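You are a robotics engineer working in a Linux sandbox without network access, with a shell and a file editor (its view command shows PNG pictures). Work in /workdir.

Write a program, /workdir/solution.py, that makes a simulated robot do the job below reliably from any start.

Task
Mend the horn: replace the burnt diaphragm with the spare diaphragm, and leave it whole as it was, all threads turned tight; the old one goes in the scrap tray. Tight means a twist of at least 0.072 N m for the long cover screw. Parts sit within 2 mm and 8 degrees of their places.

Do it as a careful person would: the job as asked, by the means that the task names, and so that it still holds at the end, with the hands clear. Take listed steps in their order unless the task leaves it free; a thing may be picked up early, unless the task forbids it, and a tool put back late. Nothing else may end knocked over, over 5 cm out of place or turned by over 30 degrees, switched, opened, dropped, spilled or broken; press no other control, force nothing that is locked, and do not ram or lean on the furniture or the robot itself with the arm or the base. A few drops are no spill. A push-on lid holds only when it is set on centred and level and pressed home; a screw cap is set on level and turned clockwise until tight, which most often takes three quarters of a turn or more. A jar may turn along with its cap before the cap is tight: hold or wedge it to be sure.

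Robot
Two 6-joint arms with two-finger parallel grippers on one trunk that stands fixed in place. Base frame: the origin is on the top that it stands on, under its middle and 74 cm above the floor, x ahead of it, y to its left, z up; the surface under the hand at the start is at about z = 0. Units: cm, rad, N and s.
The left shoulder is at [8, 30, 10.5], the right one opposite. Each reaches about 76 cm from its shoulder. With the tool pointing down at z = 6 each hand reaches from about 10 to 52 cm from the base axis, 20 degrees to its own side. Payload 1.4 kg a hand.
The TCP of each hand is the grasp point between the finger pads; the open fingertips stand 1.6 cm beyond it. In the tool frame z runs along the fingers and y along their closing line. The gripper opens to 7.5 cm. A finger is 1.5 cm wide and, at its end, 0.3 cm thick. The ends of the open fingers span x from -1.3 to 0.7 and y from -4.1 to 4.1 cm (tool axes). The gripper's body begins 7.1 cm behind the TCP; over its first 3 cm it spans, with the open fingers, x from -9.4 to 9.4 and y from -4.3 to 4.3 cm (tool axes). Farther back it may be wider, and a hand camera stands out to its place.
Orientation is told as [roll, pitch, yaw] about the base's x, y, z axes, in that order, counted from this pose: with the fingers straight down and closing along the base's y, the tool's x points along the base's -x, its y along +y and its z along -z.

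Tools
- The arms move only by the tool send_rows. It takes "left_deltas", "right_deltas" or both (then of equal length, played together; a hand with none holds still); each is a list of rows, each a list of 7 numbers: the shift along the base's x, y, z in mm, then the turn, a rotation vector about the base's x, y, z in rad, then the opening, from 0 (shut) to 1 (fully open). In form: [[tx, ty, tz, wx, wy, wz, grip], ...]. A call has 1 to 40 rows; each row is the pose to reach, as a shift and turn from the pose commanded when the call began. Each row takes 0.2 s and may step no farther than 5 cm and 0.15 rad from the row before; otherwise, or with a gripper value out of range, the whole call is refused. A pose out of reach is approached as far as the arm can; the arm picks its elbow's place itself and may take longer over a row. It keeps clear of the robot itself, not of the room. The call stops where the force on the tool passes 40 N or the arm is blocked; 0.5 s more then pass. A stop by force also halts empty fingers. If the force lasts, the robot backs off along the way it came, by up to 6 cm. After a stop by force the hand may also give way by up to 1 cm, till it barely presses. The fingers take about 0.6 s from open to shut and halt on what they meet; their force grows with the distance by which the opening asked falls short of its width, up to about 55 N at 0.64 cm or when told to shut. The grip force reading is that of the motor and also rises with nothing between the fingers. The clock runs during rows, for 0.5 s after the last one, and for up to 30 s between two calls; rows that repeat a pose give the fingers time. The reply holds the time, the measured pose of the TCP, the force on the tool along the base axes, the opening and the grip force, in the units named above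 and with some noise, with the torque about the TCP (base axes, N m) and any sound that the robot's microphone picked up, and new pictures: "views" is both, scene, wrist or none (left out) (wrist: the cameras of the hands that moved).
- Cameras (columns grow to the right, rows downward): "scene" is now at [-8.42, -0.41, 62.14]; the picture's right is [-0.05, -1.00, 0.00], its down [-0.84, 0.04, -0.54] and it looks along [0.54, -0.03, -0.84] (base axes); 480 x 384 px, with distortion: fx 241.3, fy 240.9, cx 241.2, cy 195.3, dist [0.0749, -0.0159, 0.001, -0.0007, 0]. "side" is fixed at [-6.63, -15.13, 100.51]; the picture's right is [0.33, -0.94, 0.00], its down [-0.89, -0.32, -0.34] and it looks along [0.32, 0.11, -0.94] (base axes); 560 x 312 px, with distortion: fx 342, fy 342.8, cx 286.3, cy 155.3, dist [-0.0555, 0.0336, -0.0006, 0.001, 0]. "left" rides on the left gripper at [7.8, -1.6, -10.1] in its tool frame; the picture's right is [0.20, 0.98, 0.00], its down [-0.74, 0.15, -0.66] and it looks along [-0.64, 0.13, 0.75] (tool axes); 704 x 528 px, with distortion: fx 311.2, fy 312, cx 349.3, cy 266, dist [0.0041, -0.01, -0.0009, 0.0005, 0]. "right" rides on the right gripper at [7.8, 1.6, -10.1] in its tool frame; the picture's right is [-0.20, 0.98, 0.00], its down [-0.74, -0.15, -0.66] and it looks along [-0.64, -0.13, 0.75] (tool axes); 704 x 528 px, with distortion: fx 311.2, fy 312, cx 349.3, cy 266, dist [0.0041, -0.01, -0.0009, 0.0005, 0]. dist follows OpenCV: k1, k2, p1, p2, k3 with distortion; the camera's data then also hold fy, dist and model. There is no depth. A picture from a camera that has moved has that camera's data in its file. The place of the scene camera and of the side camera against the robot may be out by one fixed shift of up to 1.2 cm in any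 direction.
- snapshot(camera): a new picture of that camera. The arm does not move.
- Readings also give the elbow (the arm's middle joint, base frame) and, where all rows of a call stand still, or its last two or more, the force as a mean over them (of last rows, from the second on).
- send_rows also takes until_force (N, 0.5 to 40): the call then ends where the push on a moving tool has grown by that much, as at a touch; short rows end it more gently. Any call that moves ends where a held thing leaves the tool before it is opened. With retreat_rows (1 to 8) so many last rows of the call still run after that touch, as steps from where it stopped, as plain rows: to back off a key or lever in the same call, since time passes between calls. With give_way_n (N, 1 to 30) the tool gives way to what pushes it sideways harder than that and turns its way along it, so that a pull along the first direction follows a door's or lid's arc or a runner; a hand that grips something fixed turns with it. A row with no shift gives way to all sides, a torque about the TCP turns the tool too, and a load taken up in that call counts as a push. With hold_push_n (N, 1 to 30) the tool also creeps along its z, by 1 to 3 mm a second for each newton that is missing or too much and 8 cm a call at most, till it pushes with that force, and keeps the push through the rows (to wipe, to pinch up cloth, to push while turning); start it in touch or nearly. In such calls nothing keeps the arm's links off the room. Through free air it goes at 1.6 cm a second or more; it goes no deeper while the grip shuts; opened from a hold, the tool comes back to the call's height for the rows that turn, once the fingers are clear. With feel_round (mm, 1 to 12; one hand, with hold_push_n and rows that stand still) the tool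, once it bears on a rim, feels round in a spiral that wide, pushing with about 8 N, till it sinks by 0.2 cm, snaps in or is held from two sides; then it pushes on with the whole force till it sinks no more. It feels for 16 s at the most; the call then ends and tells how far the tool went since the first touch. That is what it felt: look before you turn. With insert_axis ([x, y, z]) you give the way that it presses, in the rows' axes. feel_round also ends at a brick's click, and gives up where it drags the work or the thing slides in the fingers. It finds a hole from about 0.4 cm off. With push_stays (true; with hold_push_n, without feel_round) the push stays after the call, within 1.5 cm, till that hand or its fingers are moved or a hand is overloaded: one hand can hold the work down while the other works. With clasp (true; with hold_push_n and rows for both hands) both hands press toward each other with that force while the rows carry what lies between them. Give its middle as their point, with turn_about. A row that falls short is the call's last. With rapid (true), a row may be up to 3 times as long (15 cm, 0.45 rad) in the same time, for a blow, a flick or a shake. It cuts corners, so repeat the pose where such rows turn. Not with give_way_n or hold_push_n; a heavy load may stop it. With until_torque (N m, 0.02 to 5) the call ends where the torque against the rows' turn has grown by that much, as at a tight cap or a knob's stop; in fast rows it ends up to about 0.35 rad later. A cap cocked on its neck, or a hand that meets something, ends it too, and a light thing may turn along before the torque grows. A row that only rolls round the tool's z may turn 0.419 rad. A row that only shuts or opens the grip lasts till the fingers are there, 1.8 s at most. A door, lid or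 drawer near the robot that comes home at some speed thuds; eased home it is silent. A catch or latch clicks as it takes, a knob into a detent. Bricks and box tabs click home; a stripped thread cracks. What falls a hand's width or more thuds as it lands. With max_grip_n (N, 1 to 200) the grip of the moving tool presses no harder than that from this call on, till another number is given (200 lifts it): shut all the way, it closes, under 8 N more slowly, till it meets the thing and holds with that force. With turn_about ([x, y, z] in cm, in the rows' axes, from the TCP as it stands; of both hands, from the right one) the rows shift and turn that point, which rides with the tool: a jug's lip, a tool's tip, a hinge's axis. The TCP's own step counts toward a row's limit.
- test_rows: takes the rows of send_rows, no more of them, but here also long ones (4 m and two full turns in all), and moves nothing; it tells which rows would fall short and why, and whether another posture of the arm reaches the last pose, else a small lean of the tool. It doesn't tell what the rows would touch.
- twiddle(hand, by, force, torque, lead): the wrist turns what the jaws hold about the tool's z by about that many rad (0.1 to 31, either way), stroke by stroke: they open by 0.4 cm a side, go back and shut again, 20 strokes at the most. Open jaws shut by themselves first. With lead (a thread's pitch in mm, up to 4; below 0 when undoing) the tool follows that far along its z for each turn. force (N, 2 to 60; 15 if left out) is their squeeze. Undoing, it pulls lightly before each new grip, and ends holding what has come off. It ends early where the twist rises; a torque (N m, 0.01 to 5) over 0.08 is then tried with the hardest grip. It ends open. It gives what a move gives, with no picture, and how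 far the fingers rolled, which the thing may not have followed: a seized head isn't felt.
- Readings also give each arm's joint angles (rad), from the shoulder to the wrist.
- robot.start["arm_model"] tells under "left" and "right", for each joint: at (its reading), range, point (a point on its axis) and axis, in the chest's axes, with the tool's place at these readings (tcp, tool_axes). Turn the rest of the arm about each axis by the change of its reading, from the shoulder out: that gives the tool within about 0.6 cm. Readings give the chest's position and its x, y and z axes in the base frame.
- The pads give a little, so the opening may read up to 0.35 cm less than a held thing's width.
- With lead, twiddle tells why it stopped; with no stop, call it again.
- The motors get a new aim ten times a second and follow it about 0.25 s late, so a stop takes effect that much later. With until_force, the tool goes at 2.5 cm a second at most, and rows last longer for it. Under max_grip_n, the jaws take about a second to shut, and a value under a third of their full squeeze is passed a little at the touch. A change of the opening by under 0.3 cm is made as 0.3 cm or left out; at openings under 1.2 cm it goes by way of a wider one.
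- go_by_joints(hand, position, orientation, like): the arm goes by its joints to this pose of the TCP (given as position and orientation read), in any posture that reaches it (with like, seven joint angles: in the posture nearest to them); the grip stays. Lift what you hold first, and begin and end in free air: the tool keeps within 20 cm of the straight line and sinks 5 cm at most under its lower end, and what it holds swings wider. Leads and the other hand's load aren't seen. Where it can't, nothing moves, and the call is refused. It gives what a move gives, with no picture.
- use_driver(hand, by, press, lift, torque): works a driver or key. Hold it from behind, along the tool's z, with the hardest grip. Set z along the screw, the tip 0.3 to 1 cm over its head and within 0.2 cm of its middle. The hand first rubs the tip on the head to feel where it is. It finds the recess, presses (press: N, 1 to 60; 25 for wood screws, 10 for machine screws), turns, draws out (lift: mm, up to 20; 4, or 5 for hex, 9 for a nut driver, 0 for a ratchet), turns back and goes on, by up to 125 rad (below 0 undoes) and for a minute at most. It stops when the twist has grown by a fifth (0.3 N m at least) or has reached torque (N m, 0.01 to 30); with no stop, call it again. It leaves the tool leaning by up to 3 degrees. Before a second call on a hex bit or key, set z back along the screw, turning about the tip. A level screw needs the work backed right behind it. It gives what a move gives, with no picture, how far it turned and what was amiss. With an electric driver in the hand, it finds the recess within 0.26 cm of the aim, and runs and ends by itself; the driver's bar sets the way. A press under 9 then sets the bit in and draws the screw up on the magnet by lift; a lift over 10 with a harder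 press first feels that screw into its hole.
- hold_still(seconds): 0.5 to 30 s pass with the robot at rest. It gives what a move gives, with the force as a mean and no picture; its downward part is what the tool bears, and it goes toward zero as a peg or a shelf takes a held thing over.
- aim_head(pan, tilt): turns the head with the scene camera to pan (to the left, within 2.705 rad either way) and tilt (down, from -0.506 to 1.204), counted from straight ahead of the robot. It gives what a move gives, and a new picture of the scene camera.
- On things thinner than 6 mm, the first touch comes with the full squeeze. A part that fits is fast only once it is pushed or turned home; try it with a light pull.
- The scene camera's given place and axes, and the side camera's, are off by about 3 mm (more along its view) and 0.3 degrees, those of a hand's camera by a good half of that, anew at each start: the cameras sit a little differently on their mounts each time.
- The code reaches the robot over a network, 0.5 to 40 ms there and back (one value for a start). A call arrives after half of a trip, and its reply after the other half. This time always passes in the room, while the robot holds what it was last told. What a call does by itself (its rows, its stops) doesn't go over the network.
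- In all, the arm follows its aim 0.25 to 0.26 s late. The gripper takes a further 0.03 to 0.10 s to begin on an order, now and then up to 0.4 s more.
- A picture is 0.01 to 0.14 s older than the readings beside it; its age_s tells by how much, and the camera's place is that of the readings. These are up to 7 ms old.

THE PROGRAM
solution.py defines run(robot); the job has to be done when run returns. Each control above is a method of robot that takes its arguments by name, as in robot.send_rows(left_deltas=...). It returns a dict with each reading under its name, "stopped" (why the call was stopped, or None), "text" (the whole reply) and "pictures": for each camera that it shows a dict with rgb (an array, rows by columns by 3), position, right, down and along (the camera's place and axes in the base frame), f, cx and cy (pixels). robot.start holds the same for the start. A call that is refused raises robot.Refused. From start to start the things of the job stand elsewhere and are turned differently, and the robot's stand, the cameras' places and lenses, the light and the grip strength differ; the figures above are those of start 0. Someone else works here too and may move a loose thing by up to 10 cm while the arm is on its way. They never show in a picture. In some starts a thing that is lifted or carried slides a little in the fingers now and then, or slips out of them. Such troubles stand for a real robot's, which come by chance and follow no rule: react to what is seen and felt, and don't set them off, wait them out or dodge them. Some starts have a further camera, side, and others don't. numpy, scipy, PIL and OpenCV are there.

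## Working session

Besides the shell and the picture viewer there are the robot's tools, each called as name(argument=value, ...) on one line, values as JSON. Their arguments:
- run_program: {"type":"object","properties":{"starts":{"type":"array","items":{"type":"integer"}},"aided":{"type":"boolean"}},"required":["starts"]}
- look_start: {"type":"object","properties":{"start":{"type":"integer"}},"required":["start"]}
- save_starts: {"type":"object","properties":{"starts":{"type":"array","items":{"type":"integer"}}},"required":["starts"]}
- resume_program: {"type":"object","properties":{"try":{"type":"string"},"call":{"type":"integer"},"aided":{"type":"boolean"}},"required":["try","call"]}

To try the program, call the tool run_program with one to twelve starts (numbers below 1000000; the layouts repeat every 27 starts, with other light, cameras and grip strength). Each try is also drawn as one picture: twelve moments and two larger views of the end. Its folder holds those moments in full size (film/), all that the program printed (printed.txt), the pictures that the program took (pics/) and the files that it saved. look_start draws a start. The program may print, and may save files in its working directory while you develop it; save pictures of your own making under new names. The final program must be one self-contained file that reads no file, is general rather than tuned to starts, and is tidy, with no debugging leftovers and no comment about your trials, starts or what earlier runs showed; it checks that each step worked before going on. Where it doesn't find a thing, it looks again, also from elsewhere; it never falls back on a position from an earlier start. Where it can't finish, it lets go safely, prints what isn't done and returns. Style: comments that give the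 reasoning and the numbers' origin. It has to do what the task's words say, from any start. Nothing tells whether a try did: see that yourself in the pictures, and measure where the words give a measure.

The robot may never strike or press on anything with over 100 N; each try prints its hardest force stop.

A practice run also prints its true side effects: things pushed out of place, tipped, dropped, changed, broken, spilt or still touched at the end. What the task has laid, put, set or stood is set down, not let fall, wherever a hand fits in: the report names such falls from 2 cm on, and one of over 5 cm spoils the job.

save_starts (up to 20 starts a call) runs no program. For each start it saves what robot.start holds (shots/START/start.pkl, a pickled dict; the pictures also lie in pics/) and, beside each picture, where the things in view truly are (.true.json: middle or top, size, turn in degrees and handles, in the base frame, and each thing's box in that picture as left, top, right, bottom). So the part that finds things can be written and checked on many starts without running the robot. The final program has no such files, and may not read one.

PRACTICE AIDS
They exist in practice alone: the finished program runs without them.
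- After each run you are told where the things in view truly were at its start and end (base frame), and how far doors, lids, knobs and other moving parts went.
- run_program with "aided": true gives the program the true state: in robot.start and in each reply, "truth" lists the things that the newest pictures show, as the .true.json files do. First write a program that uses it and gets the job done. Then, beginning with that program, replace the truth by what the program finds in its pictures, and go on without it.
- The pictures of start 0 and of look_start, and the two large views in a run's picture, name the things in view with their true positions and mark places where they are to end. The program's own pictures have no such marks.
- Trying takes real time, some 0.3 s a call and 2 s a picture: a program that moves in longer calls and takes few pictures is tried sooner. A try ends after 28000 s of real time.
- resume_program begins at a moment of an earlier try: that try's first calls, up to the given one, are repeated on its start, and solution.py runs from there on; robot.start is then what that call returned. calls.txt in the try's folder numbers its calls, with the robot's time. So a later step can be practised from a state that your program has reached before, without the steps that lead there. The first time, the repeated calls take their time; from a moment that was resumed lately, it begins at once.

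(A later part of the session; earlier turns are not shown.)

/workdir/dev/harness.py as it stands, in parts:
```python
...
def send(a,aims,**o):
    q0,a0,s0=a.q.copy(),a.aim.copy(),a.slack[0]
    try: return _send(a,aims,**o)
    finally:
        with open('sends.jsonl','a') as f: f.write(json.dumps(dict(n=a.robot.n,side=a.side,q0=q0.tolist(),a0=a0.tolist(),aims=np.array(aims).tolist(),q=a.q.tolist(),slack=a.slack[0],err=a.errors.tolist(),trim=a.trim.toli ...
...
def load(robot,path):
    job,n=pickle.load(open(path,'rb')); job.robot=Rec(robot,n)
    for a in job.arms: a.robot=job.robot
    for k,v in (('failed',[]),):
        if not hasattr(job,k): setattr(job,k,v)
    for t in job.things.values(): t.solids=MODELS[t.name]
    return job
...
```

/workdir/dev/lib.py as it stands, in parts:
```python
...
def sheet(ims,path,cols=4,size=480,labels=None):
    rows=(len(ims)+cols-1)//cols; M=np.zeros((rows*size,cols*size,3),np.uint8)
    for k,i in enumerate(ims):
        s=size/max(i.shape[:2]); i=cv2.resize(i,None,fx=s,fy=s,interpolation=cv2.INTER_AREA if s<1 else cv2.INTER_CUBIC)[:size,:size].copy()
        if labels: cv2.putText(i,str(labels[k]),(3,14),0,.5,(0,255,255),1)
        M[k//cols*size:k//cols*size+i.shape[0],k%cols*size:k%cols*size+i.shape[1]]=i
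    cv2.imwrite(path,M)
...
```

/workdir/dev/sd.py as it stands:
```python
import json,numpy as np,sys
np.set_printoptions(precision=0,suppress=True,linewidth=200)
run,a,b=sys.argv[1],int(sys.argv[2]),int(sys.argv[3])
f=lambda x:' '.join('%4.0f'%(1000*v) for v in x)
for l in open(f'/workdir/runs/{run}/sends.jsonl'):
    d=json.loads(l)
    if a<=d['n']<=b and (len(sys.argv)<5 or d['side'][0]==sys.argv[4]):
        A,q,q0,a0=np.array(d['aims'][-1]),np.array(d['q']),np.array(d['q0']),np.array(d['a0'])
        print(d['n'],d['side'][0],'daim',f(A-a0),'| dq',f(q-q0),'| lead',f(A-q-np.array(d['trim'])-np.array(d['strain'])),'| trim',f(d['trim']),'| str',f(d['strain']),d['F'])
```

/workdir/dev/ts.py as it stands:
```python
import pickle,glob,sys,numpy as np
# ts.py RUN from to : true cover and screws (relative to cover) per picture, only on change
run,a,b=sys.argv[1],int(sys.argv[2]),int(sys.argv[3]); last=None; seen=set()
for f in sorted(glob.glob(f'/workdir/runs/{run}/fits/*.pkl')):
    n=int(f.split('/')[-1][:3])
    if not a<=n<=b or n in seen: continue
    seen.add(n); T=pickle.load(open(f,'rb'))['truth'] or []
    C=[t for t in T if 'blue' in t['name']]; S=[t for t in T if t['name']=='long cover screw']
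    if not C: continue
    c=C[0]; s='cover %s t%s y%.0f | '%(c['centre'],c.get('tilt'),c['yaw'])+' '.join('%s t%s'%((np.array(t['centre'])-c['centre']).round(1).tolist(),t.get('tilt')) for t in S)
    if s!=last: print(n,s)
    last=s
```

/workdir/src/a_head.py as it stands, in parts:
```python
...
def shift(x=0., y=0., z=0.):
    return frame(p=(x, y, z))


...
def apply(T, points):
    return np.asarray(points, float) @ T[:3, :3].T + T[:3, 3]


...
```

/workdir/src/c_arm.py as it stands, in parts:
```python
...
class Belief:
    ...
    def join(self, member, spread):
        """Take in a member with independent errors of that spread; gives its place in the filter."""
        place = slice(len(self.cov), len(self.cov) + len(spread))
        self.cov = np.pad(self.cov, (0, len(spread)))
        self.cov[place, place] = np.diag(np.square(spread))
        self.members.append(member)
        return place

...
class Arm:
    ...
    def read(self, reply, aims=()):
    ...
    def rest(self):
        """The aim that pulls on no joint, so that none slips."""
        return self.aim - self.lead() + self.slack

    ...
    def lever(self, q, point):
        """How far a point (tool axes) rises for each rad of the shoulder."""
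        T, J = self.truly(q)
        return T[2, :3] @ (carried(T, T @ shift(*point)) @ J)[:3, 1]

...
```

```bash
cd /workdir/dev; cat sh.py; ls ../runs/038_start5/fits | grep -E '^(378|380|384|388|392|400)_' | grep jpg; python sd.py 038_start5 379 389 l | cut -c1-215
```

```text
from lib import *
# usage: sh.py run pattern... : sheet of fit overlays
run=glob.glob('/workdir/runs/%s*'%sys.argv[1])[0]; fs=[f for p in sys.argv[2:] for f in sorted(glob.glob(f'{run}/fits/{p}*.jpg'))]
c=min(len(fs),4 if len(fs)>6 else 3)
sheet([cv2.imread(f) for f in fs],'/workdir/v/a.png',c,1600//max(c,2),[os.path.basename(f) for f in fs])
378_cover.jpg
378_horn.jpg
380_cover.jpg
380_horn.jpg
384_cover.jpg
384_horn.jpg
388_cover.jpg
388_horn.jpg
392_cover.jpg
392_horn.jpg
400_cover.jpg
400_horn.jpg
379 l daim    3    5   12    0    2    0 | dq    0    2    6   -1    2   -0 | lead   -4   14   11   -1   -5   -0 | trim    1   -2   -2   -3    1   -1 | str   -0   -6   -4  -10   -0    0 [-2.0, 1.2, -0.8]
380 l daim    0    0    0    0    0    0 | dq    0   -0    0   -1   -0   -0 | lead   -4   14   11   -0   -5   -0 | trim    1   -2   -2   -3    1   -1 | str   -0   -6   -4  -10   -1    0 [0.1, -0.1, -0.3]
381 l daim    3   10  -11    0    5    0 | dq    0   12   -2    4   -1   -4 | lead   -1   12    2   -5    1    4 | trim    1   -2   -2   -3    1   -1 | str   -0   -6   -4   -9   -1    0 [-0.8, 1.2, -1.3]
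382 l daim   -0    7   -2    5   -1   -4 | dq    0   -0    1   -0    0   -1 | lead   -1   19   -1    0   -0    1 | trim    1   -2   -2   -3    1   -1 | str   -0   -6   -4   -9   -0    0 [-0.5, 0.1, 0.3]
383 l daim    0   10    1   -0    0   -1 | dq    0    1   -0    1   -1   -2 | lead   -1   28    0   -1    1    2 | trim    1   -2   -2   -3    1   -1 | str   -0   -6   -4   -9   -0    0 [0.1, -1.5, 1.0]
384 l daim    0    0    0    0    0    0 | dq    0    0    0   -0    0    0 | lead   -1   28    0   -1    0    1 | trim    1   -2   -2   -3    1   -1 | str   -0   -6   -4   -9   -0    0 [-1.7, 1.0, -1.6]
385 l daim    0  -20   27  -23    0    0 | dq    0   -2    5   -5   -2   -2 | lead   -1   10   22  -19    2    3 | trim    1   -2   -2   -3    1   -1 | str   -0   -6   -4   -9   -1    0 [-1.4, 0.1, 0.6]
386 l daim    0   -2   10  -10    0  -10 | dq    0   -7   14  -14   -1   -3 | lead   -1   15   18  -15    3   -3 | trim    1   -2   -2   -3    1   -1 | str   -0   -6   -4   -9   -0    0 [-2.1, 2.2, 1.3]
387 l daim    0    8   -5   -1    0    1 | dq    0    0   -0   -0   -0   -0 | lead   -1   23   13  -16    3   -2 | trim    1   -2   -2   -3    1   -1 | str   -0   -6   -4   -9   -0    0 [-0.4, 0.9, 1.5]
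388 l daim    0    0    0    0    0    0 | dq    0   -0    0   -0    1    0 | lead   -1   23   13  -16    1   -2 | trim    1   -2   -2   -3    1   -1 | str   -0   -6   -4   -9   -0    0 [-0.9, -0.4, 1.5]
389 l daim    0  -15   13   -6    0   -4 | dq    0   -6   11  -10   -0   -1 | lead   -1   14   15  -11    2   -6 | trim    1   -2   -2   -3    1   -1 | str   -0   -6   -4   -9   -0    0 [0.8, -2.5, 3.1]
```

```bash
cd /workdir/dev; cat > raw.py <<'E'
from harness import *
# raw.py RUN x0 y0 x1 y1 fitname... : crops of raw pictures
run=glob.glob('/workdir/runs/%s*'%sys.argv[1])[0]; x0,y0,x1,y1=map(int,sys.argv[2:6]); ims=[]
for p in sys.argv[6:]:
    f=sorted(glob.glob(f'{run}/fits/{p}*.pkl'))[0]; d=pickle.load(open(f,'rb'))
    g=sorted((x for x in glob.glob(run+'/pics/*.png') if not os.path.basename(x).startswith('000')),key=lambda x:int(os.path.basename(x).split('_')[0]))[d['pic']['k']]
    ims.append(cv2.imread(g)[y0:y1,x0:x1])
c=min(len(ims),3); sheet(ims,'/workdir/v/a.png',c,1600//max(c,2),sys.argv[6:])
E
python raw.py 038_start5 200 100 560 420 378 380 384 388 400 463
```

```text
(no output)
```

View /workdir/v/a.png

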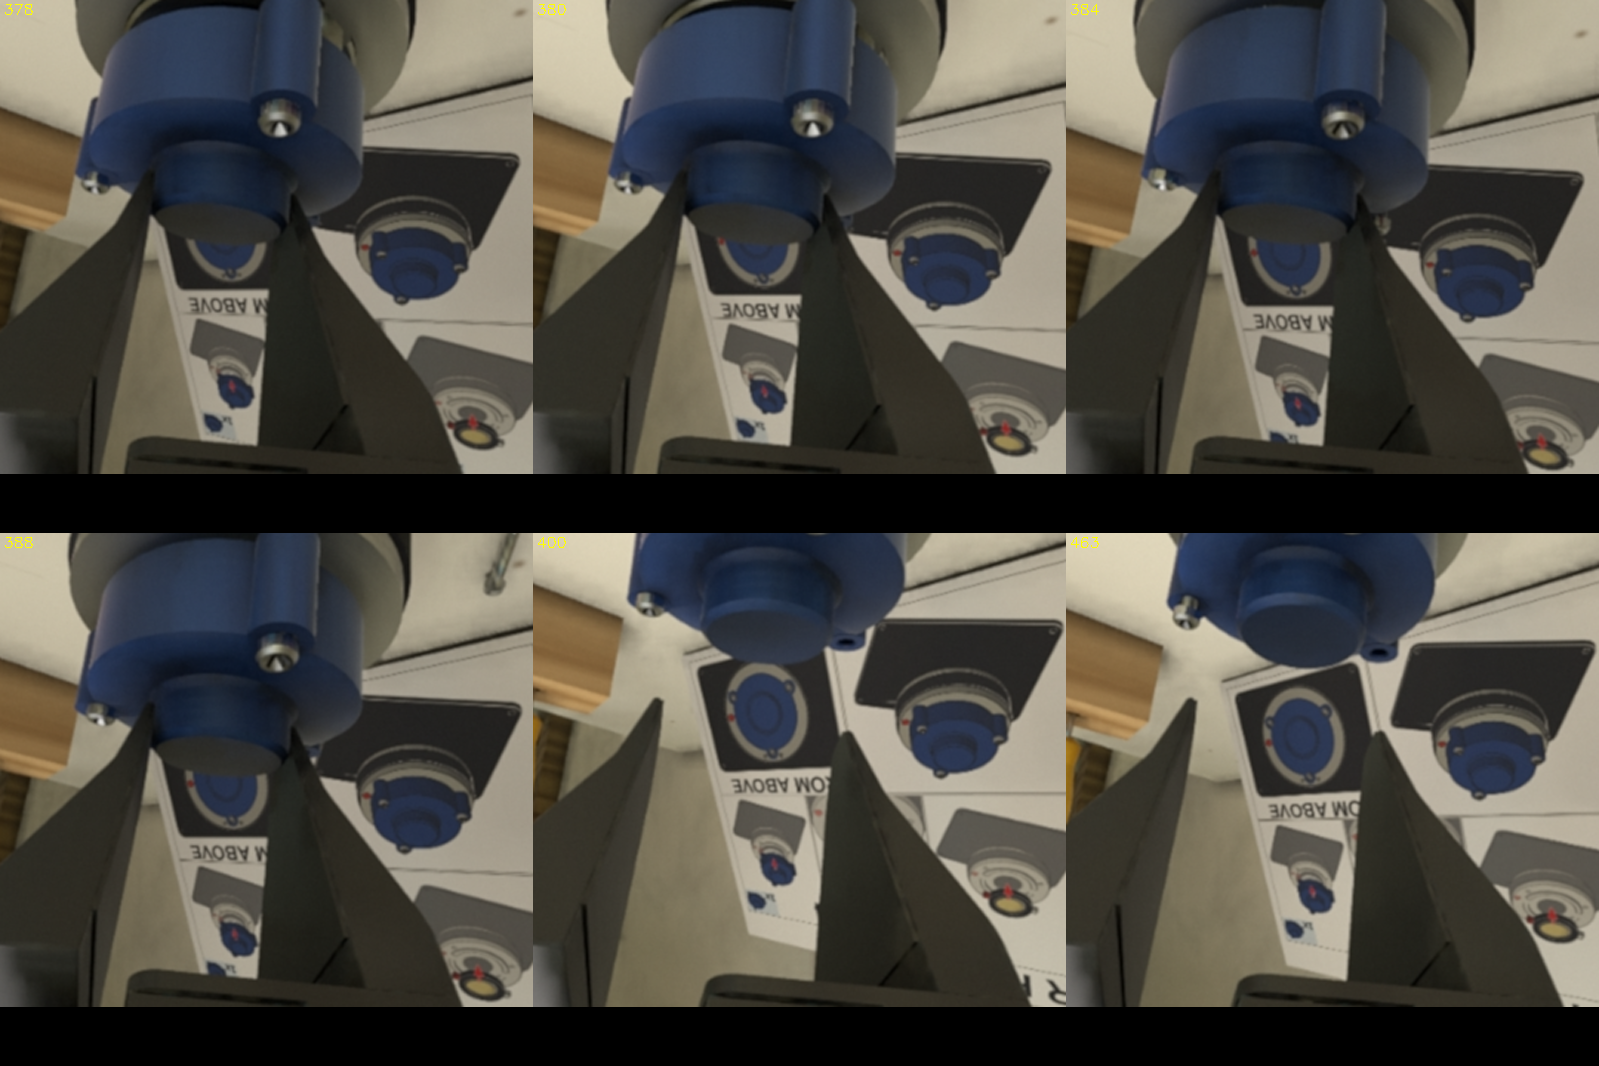

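```bash
cd /workdir/dev; for r in 038_start4 038_start6 038_start9 038_start7 032_start1 032_start2 032_start3; do echo == $r; f=../runs/$r/log.txt; [ -f $f ] || f=../runs/$r/printed.txt; a=$(sed -n '/=== STEP 9 /,/=== STEP 10 /p' $f | grep '> seat' | head -1 | sed 's/.*#\([0-9]*\).*/\1/'); b=$(grep '=== STEP 10 ' $f | sed 's/.*call \([0-9]*\).*/\1/'); python ts.py $r $((a+5)) $b | cut -c1-130 | head -7; sed -n '/=== STEP 9 /,/=== STEP 10 /p' $f | sed -n '/> seat/,$p' | grep -E 'dip\(-|settle' | cut -c1-100 | head -4; done
```

```text
== 038_start4
427 cover [28.2, -15.0, 11.1] t2 y-90 | [3.7, 0.0, -0.7] t2 [-2.4, 3.5, -0.9] t2 [-2.4, -3.6, -0.7] t2
433 cover [28.2, -15.0, 10.8] t1 y-90 | [3.6, 0.1, -0.8] t1 [-2.5, 3.6, -0.9] t1 [-2.5, -3.6, -0.8] t1
437 cover [28.2, -14.9, 9.8] t0 y-90 | [3.7, -0.1, -0.4] t0 [-2.5, 3.5, -0.4] t0 [-2.5, -3.6, -0.4] t0
  = left.settle([ 26.31 -14.03  13.21], (0.06,0.06,0.15), 0.01, [2.11 0.03 3.99]) True at [ 26.34 -1
  = left.dip(-1.03, [2.11 0.03 3.99]) -0.06 at [ 26.32 -14.07  12.27] w 3.91 F [-1.1, 3.9, -0.9] cal
== 038_start6
376 cover [38.3, -10.0, 11.1] t2 y-90 | [-2.4, 3.5, -0.9] t2 [-2.4, -3.6, -0.7] t2
378 cover [38.2, -10.0, 10.9] t2 y-90 | [-2.4, 3.6, -0.9] t2 [-2.4, -3.5, -0.8] t2
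382 cover [38.2, -10.0, 9.9] t1 y-89 | [-2.4, 3.6, -0.5] t0 [-2.4, -3.5, -0.5] t0
387 cover [38.2, -10.0, 9.8] t0 y-90 | [3.7, 0.0, -0.4] t0 [-2.4, 3.6, -0.4] t0 [-2.4, -3.5, -0.4] t0
  = left.settle([38.5  -9.83 13.18], (0.06,0.06,0.15), 0.01, [2.12 0.03 3.98]) True at [38.54 -9.86 
  = left.dip(-1.06, [2.13 0.03 3.97]) 0.09 at [38.62 -9.92 12.3 ] w 3.89 F [0.0, -1.3, -0.4] calls 3
== 038_start9
386 cover [28.3, -10.1, 10.6] t1 y-90 | [3.8, 0.0, -0.8] t1 [-2.4, 3.6, -0.9] t1 [-2.4, -3.5, -0.7] t1
392 cover [28.2, -9.8, 10.7] t1 y-90 | [3.7, 0.0, -0.8] t1 [-2.5, 3.6, -0.9] t1 [-2.5, -3.5, -0.8] t1
396 cover [28.3, -10.0, 10.8] t1 y-90 | [3.7, 0.1, -0.8] t1 [-2.5, 3.6, -0.9] t1 [-2.5, -3.5, -0.8] t1
400 cover [28.3, -9.9, 9.8] t1 y-90 | [3.6, -0.1, -0.4] t0 [-2.5, 3.5, -0.4] t0 [-2.5, -3.6, -0.4] t0
404 cover [28.3, -9.9, 9.8] t0 y-90 | [3.6, -0.1, -0.4] t0 [-2.5, 3.5, -0.4] t0 [-2.5, -3.6, -0.4] t0
  = left.settle([27.37 -8.67 13.14], (0.06,0.06,0.15), 0.01, [1.93 0.03 4.05]) True at [27.37 -8.65 
  = left.settle([27.37 -8.67 13.14], (0.06,0.06,0.15), 0.01, [1.93 0.03 4.05]) True at [27.43 -8.69 
  = left.dip(-1.00, [1.93 0.03 4.05]) 0.11 at [27.51 -8.69 12.25] w 3.92 F [-1.5, 1.5, -1.4] calls 3
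== 038_start7
346 cover [38.0, -9.7, 10.7] t1 y-90 | [-2.4, 3.5, -0.9] t1 [-2.5, -3.5, -0.8] t1
350 cover [38.2, -10.0, 10.8] t1 y-90 | [-2.4, 3.5, -0.9] t1 [-2.4, -3.5, -0.8] t1
354 cover [38.4, -10.0, 10.2] t2 y-90 | [-2.1, 3.5, -0.7] t2 [-2.6, -3.5, -0.8] t0
358 cover [38.3, -10.0, 9.9] t1 y-89 | [-2.6, 3.5, -0.5] t0 [-2.5, -3.6, -0.5] t0
363 cover [38.3, -10.0, 9.8] t0 y-89 | [-2.6, 3.5, -0.4] t0 [-2.5, -3.6, -0.4] t0
  = left.settle([ 37.34 -10.31  13.15], (0.06,0.06,0.15), 0.01, [2.01 0.03 3.99]) True at [ 37.38 -1
  = left.dip(-0.96, [2.01 0.03 3.99]) 0.17 at [ 37.55 -10.51  12.58] w 3.89 F [-3.6, 3.8, 0.2] calls
  = left.settle([ 37.39 -10.36  12.2 ], (0.06,0.06,0.10), 0.02, [2.15 0.07 3.92]) False at [ 37.44 -
== 032_start1
365 cover [33.2, -5.0, 10.5] t1 y-90 | [-2.6, 3.5, -0.9] t1 [-2.6, -3.6, -0.8] t1
368 cover [33.2, -5.0, 10.8] t1 y-90 | [-2.5, 3.5, -1.0] t1 [-2.6, -3.6, -0.8] t1
371 cover [33.2, -5.0, 9.8] t0 y-90 | [-2.5, 3.5, -0.4] t0 [-2.5, -3.6, -0.4] t0
376 cover [33.2, -5.0, 9.8] t0 y-90 | [3.7, 0.0, -0.4] t0 [-2.5, 3.5, -0.4] t0 [-2.5, -3.6, -0.4] t0
  = left.settle([32.33 -5.75 13.18], (0.06,0.06,0.15), 0.01, [2.04 0.03 4.04]) True at [32.32 -5.73 
  = left.dip(-0.97, [2.04 0.03 4.04]) 0.02 at [32.41 -5.79 12.25] w 3.89 F [-1.9, 1.8, -1.5] calls 2
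== 032_start2
356 cover [38.1, -9.9, 10.5] t1 y-90 | [-2.5, 3.4, -0.9] t1 [-2.4, -3.6, -0.7] t1
359 cover [38.1, -10.0, 10.7] t1 y-90 | [-2.4, 3.4, -0.9] t1 [-2.3, -3.6, -0.7] t1
363 cover [38.2, -10.0, 9.8] t0 y-88 | [-2.5, 3.5, -0.4] t0 [-2.5, -3.6, -0.4] t0
368 cover [38.2, -10.0, 9.8] t0 y-88 | [3.7, 0.0, -0.4] t0 [-2.5, 3.5, -0.4] t0 [-2.5, -3.6, -0.4] t0
  = left.settle([37.41 -9.59 13.19], (0.06,0.06,0.15), 0.01, [2.13 0.07 4.  ]) True at [37.4  -9.61 
  = left.dip(-0.95, [2.13 0.07 4.  ]) 0.19 at [37.42 -9.62 12.23] w 3.87 F [-1.2, 1.3, 0.9] calls 3
== 032_start3
370 cover [33.3, -15.1, 10.9] t2 y-90 | [3.7, -0.1, -0.8] t2 [-2.4, 3.5, -0.9] t2 [-2.4, -3.6, -0.8] t2
374 cover [33.1, -14.8, 10.7] t1 y-90 | [3.6, -0.1, -0.7] t1 [-2.5, 3.6, -0.8] t1 [-2.5, -3.5, -0.8] t1
376 cover [33.1, -15.0, 10.7] t1 y-90 | [3.6, -0.1, -0.8] t1 [-2.4, 3.6, -0.9] t1 [-2.4, -3.5, -0.8] t1
380 cover [33.2, -15.1, 9.8] t0 y-90 | [3.7, 0.1, -0.4] t0 [-2.5, 3.7, -0.4] t0 [-2.5, -3.4, -0.4] t0
384 cover [33.2, -15.0, 9.8] t0 y-90 | [3.7, 0.0, -0.4] t0 [-2.5, 3.6, -0.4] t0 [-2.5, -3.5, -0.4] t0
389 cover [33.2, -15.1, 9.8] t0 y-90 | [3.7, 0.1, -0.4] t0 [-2.5, 3.7, -0.4] t0 [-2.5, -3.4, -0.4] t0
  = left.settle([ 32.18 -15.31  13.17], (0.06,0.06,0.15), 0.01, [2.   0.01 4.05]) True at [ 32.2  -1
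  = left.settle([ 32.18 -15.31  13.17], (0.06,0.06,0.15), 0.01, [2.01 0.01 4.05]) True at [ 32.2  -1
  = left.dip(-0.91, [2.01 0.01 4.05]) 0.12 at [ 32.24 -15.48  12.26] w 3.90 F [2.5, -4.1, 3.0] calls
  = left.settle([ 32.19 -15.33  12.24], (0.06,0.06,0.10), 0.02, [2.01 0.   4.06]) False at [ 32.24 -
```

```bash
cd /workdir/dev; cat > exp_cov.py <<'E'
from harness import *
def tr(L):
    T=L.get('truth') or []; C=[t for t in T if 'blue' in t['name']]; S=[t for t in T if t['name']=='long cover screw']
    return ('cover %s t%s y%.0f | '%(C[0]['centre'],C[0].get('tilt'),C[0]['yaw']) if C else '')+' '.join('%s t%s'%(t['centre'],t.get('tilt')) for t in S)
def setup(robot,run,state,n):
    job=load(robot,f'/workdir/runs/{run}/{state}'); D={d['n']:d for d in map(json.loads,open(f'/workdir/runs/{run}/sends.jsonl'))}; d=D[n]
    a=job.left; a.q=np.array(d['q']); a.aim=np.array(d['aims'][-1]); a.trim=np.array(d['trim']); a.slack[0]=d['slack']; a.opening=0; job.robot.n=n
    return job,a,D
def run(robot):
    job,a,D=setup(robot,'038_start5','s9.pkl',380)
    print(tr(robot.start))
    A=np.array(D[381]['aims']); print((A-a.aim).round(4))
    a0=a.aim.copy(); end=A[-1]
    for s in (0,.3,.5,.7,.85,1,1.3,1.6,2):
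        aim=end+SHOULDER*(end[1]-a0[1])*(s-1)
        a.send([aim]*2,views='wrist'); print(s,(a.q*1000).round(),tr(job.robot.last))
E
cat > ../solution.py <<'E'
import sys; sys.path.insert(0,'/workdir/dev')
from exp_cov import run
E
```

```text
(no output)
```

resume_program(try="038_start5", call=380, aided=true)

```text
start 5: the program ran to its end; ended at 598 s after 9 calls; force stops 0; side effects: hn cover is still touched; hn drivers power is still touched; picture: runs/039_start5/film.png
truly, at the start (base frame, cm): spare diaphragm middle [40.4, -26.7, 0.8], turned 146.0 degrees; blue driver cover middle [38.2, -10.0, 9.8], turned -90.0 degrees; scrap top [38.8, 18.0, 0.4], turned -90.0 degrees; cross screwdriver middle [41.0, -39.4, 10.1], turned 13.0 degrees; way bar (green end pushed in: it drives in; red: o middle [32.8, -40.7, 10.8], slid to -0.5 (shut -0.5, open 0.5); tool block middle [37.0, -40.3, 3.5], turned 13.0 degrees; electric cross screwdriver middle [32.9, -41.1, 15.9], turned 13.0 degrees; electric cross screwdriver shaft middle [32.9, -41.2, 5.5], turned to 0.1 degrees (shut 0.0, open 360.0); scrap tray middle [38.8, 18.0, 1.5], turned -90.0 degrees; pink packing pad middle [28.3, -28.0, 0.4], turned -90.0 degrees; spirit bottle middle [23.3, -38.0, 4.1], turned -91.0 degrees; speaker horn middle [37.8, -10.0, 4.2], turned -90.0 degrees; leaflet middle [63.5, -15.4, 13.3], turned -95.0 degrees; screw block middle [26.8, 6.0, 1.3], turned -90.0 degrees
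truly, at the end (base frame, cm): spare diaphragm middle [37.8, -9.9, 8.6], turned -91.0 degrees; blue driver cover middle [38.2, -10.0, 10.2], turned -91.0 degrees; long cover screw middle [36.1, -6.4, 9.5], turned 17.0 degrees; long cover screw middle [35.3, -13.3, 9.5], turned 43.0 degrees; burnt diaphragm middle [39.1, 17.8, 1.2], turned -55.0 degrees; scrap top [38.8, 18.0, 0.4], turned -90.0 degrees; electric cross screwdriver middle [24.6, -33.0, 29.2], turned -8.0 degrees; way bar (green end pushed in: it drives in; red: o middle [24.8, -32.5, 24.2], slid to -0.5 (shut -0.5, open 0.5); speaker horn middle [37.8, -10.0, 4.2], turned -90.0 degrees; electric cross screwdriver shaft middle [24.9, -32.9, 18.8], turned to 18792.5 degrees (shut 0.0, open 360.0); screw block middle [26.8, 6.0, 1.3], turned -90.0 degrees; pink packing pad middle [28.3, -28.0, 0.4], turned -90.0 degrees; cross screwdriver middle [41.0, -39.4, 10.1], turned 13.0 degrees; leaflet middle [63.5, -15.4, 13.3], turned -95.0 degrees; spirit bottle middle [23.3, -38.0, 4.1], turned -91.0 degrees; tool block middle [37.0, -40.3, 3.5], turned 13.0 degrees
truly, parts that move: way bar (green end pushed in: it drives in; red: o slides from -5 (shut) to 5 (open) mm: -5 at the start, -5 to -5 on the way, -5 at the end; electric cross screwdriver shaft turns from 0 (shut) to 360 (open) degrees: 0.1 at the start, 0.1 to 18792.5 on the way, 18792.5 at the end
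cover [38.2, -10.0, 10.9] t1 y-90 | [35.8, -6.6, 10.0] t1 [35.8, -13.7, 10.1] t1
[[ 0.    0.   -0.01  0.    0.    0.  ]
 [ 0.    0.01 -0.01  0.    0.    0.  ]
 [ 0.    0.01 -0.01  0.    0.    0.  ]]
0 [ 881.  547. 1174.  821. 1525.  -42.] cover [38.2, -10.0, 10.7] t1 y-90 | [35.8, -6.6, 9.8] t1 [35.8, -13.7, 9.9] t1
0.3 [ 881.  547. 1174.  821. 1525.  -41.] cover [38.2, -10.0, 10.7] t1 y-90 | [35.8, -6.6, 9.8] t1 [35.8, -13.7, 9.9] t1
0.5 [ 881.  547. 1174.  822. 1524.  -42.] cover [38.2, -10.0, 10.7] t1 y-90 | [35.8, -6.6, 9.8] t1 [35.8, -13.7, 9.9] t1
0.7 [ 881.  552. 1175.  820. 1525.  -43.] cover [38.2, -10.0, 10.4] t1 y-92 | [41.8, -10.1, 9.6] t6 [35.7, -6.3, 9.6] t1 [35.6, -13.4, 9.6] t1
0.85 [ 881.  552. 1175.  820. 1525.  -44.] cover [38.2, -10.0, 10.4] t1 y-92 | [41.8, -10.1, 9.6] t6 [35.7, -6.3, 9.6] t1 [35.6, -13.4, 9.6] t1
1 [ 881.  552. 1175.  820. 1525.  -44.] cover [38.1, -10.0, 10.4] t1 y-92 | [41.8, -10.1, 9.5] t6 [35.7, -6.3, 9.6] t1 [35.6, -13.4, 9.6] t1
1.3 [ 881.  555. 1175.  821. 1529.  -44.] cover [38.2, -9.9, 10.2] t1 y-91 | [36.1, -6.3, 9.5] t1 [35.2, -13.3, 9.5] t4
1.6 [ 881.  554. 1176.  820. 1528.  -44.] cover [38.2, -10.0, 10.2] t1 y-91 | [36.1, -6.4, 9.5] t1 [35.2, -13.3, 9.5] t3
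2 [ 881.  558. 1171.  822. 1529.  -44.] cover [38.2, -10.0, 10.2] t1 y-91 | [36.1, -6.4, 9.5] t2 [35.3, -13.3, 9.5] t3
```

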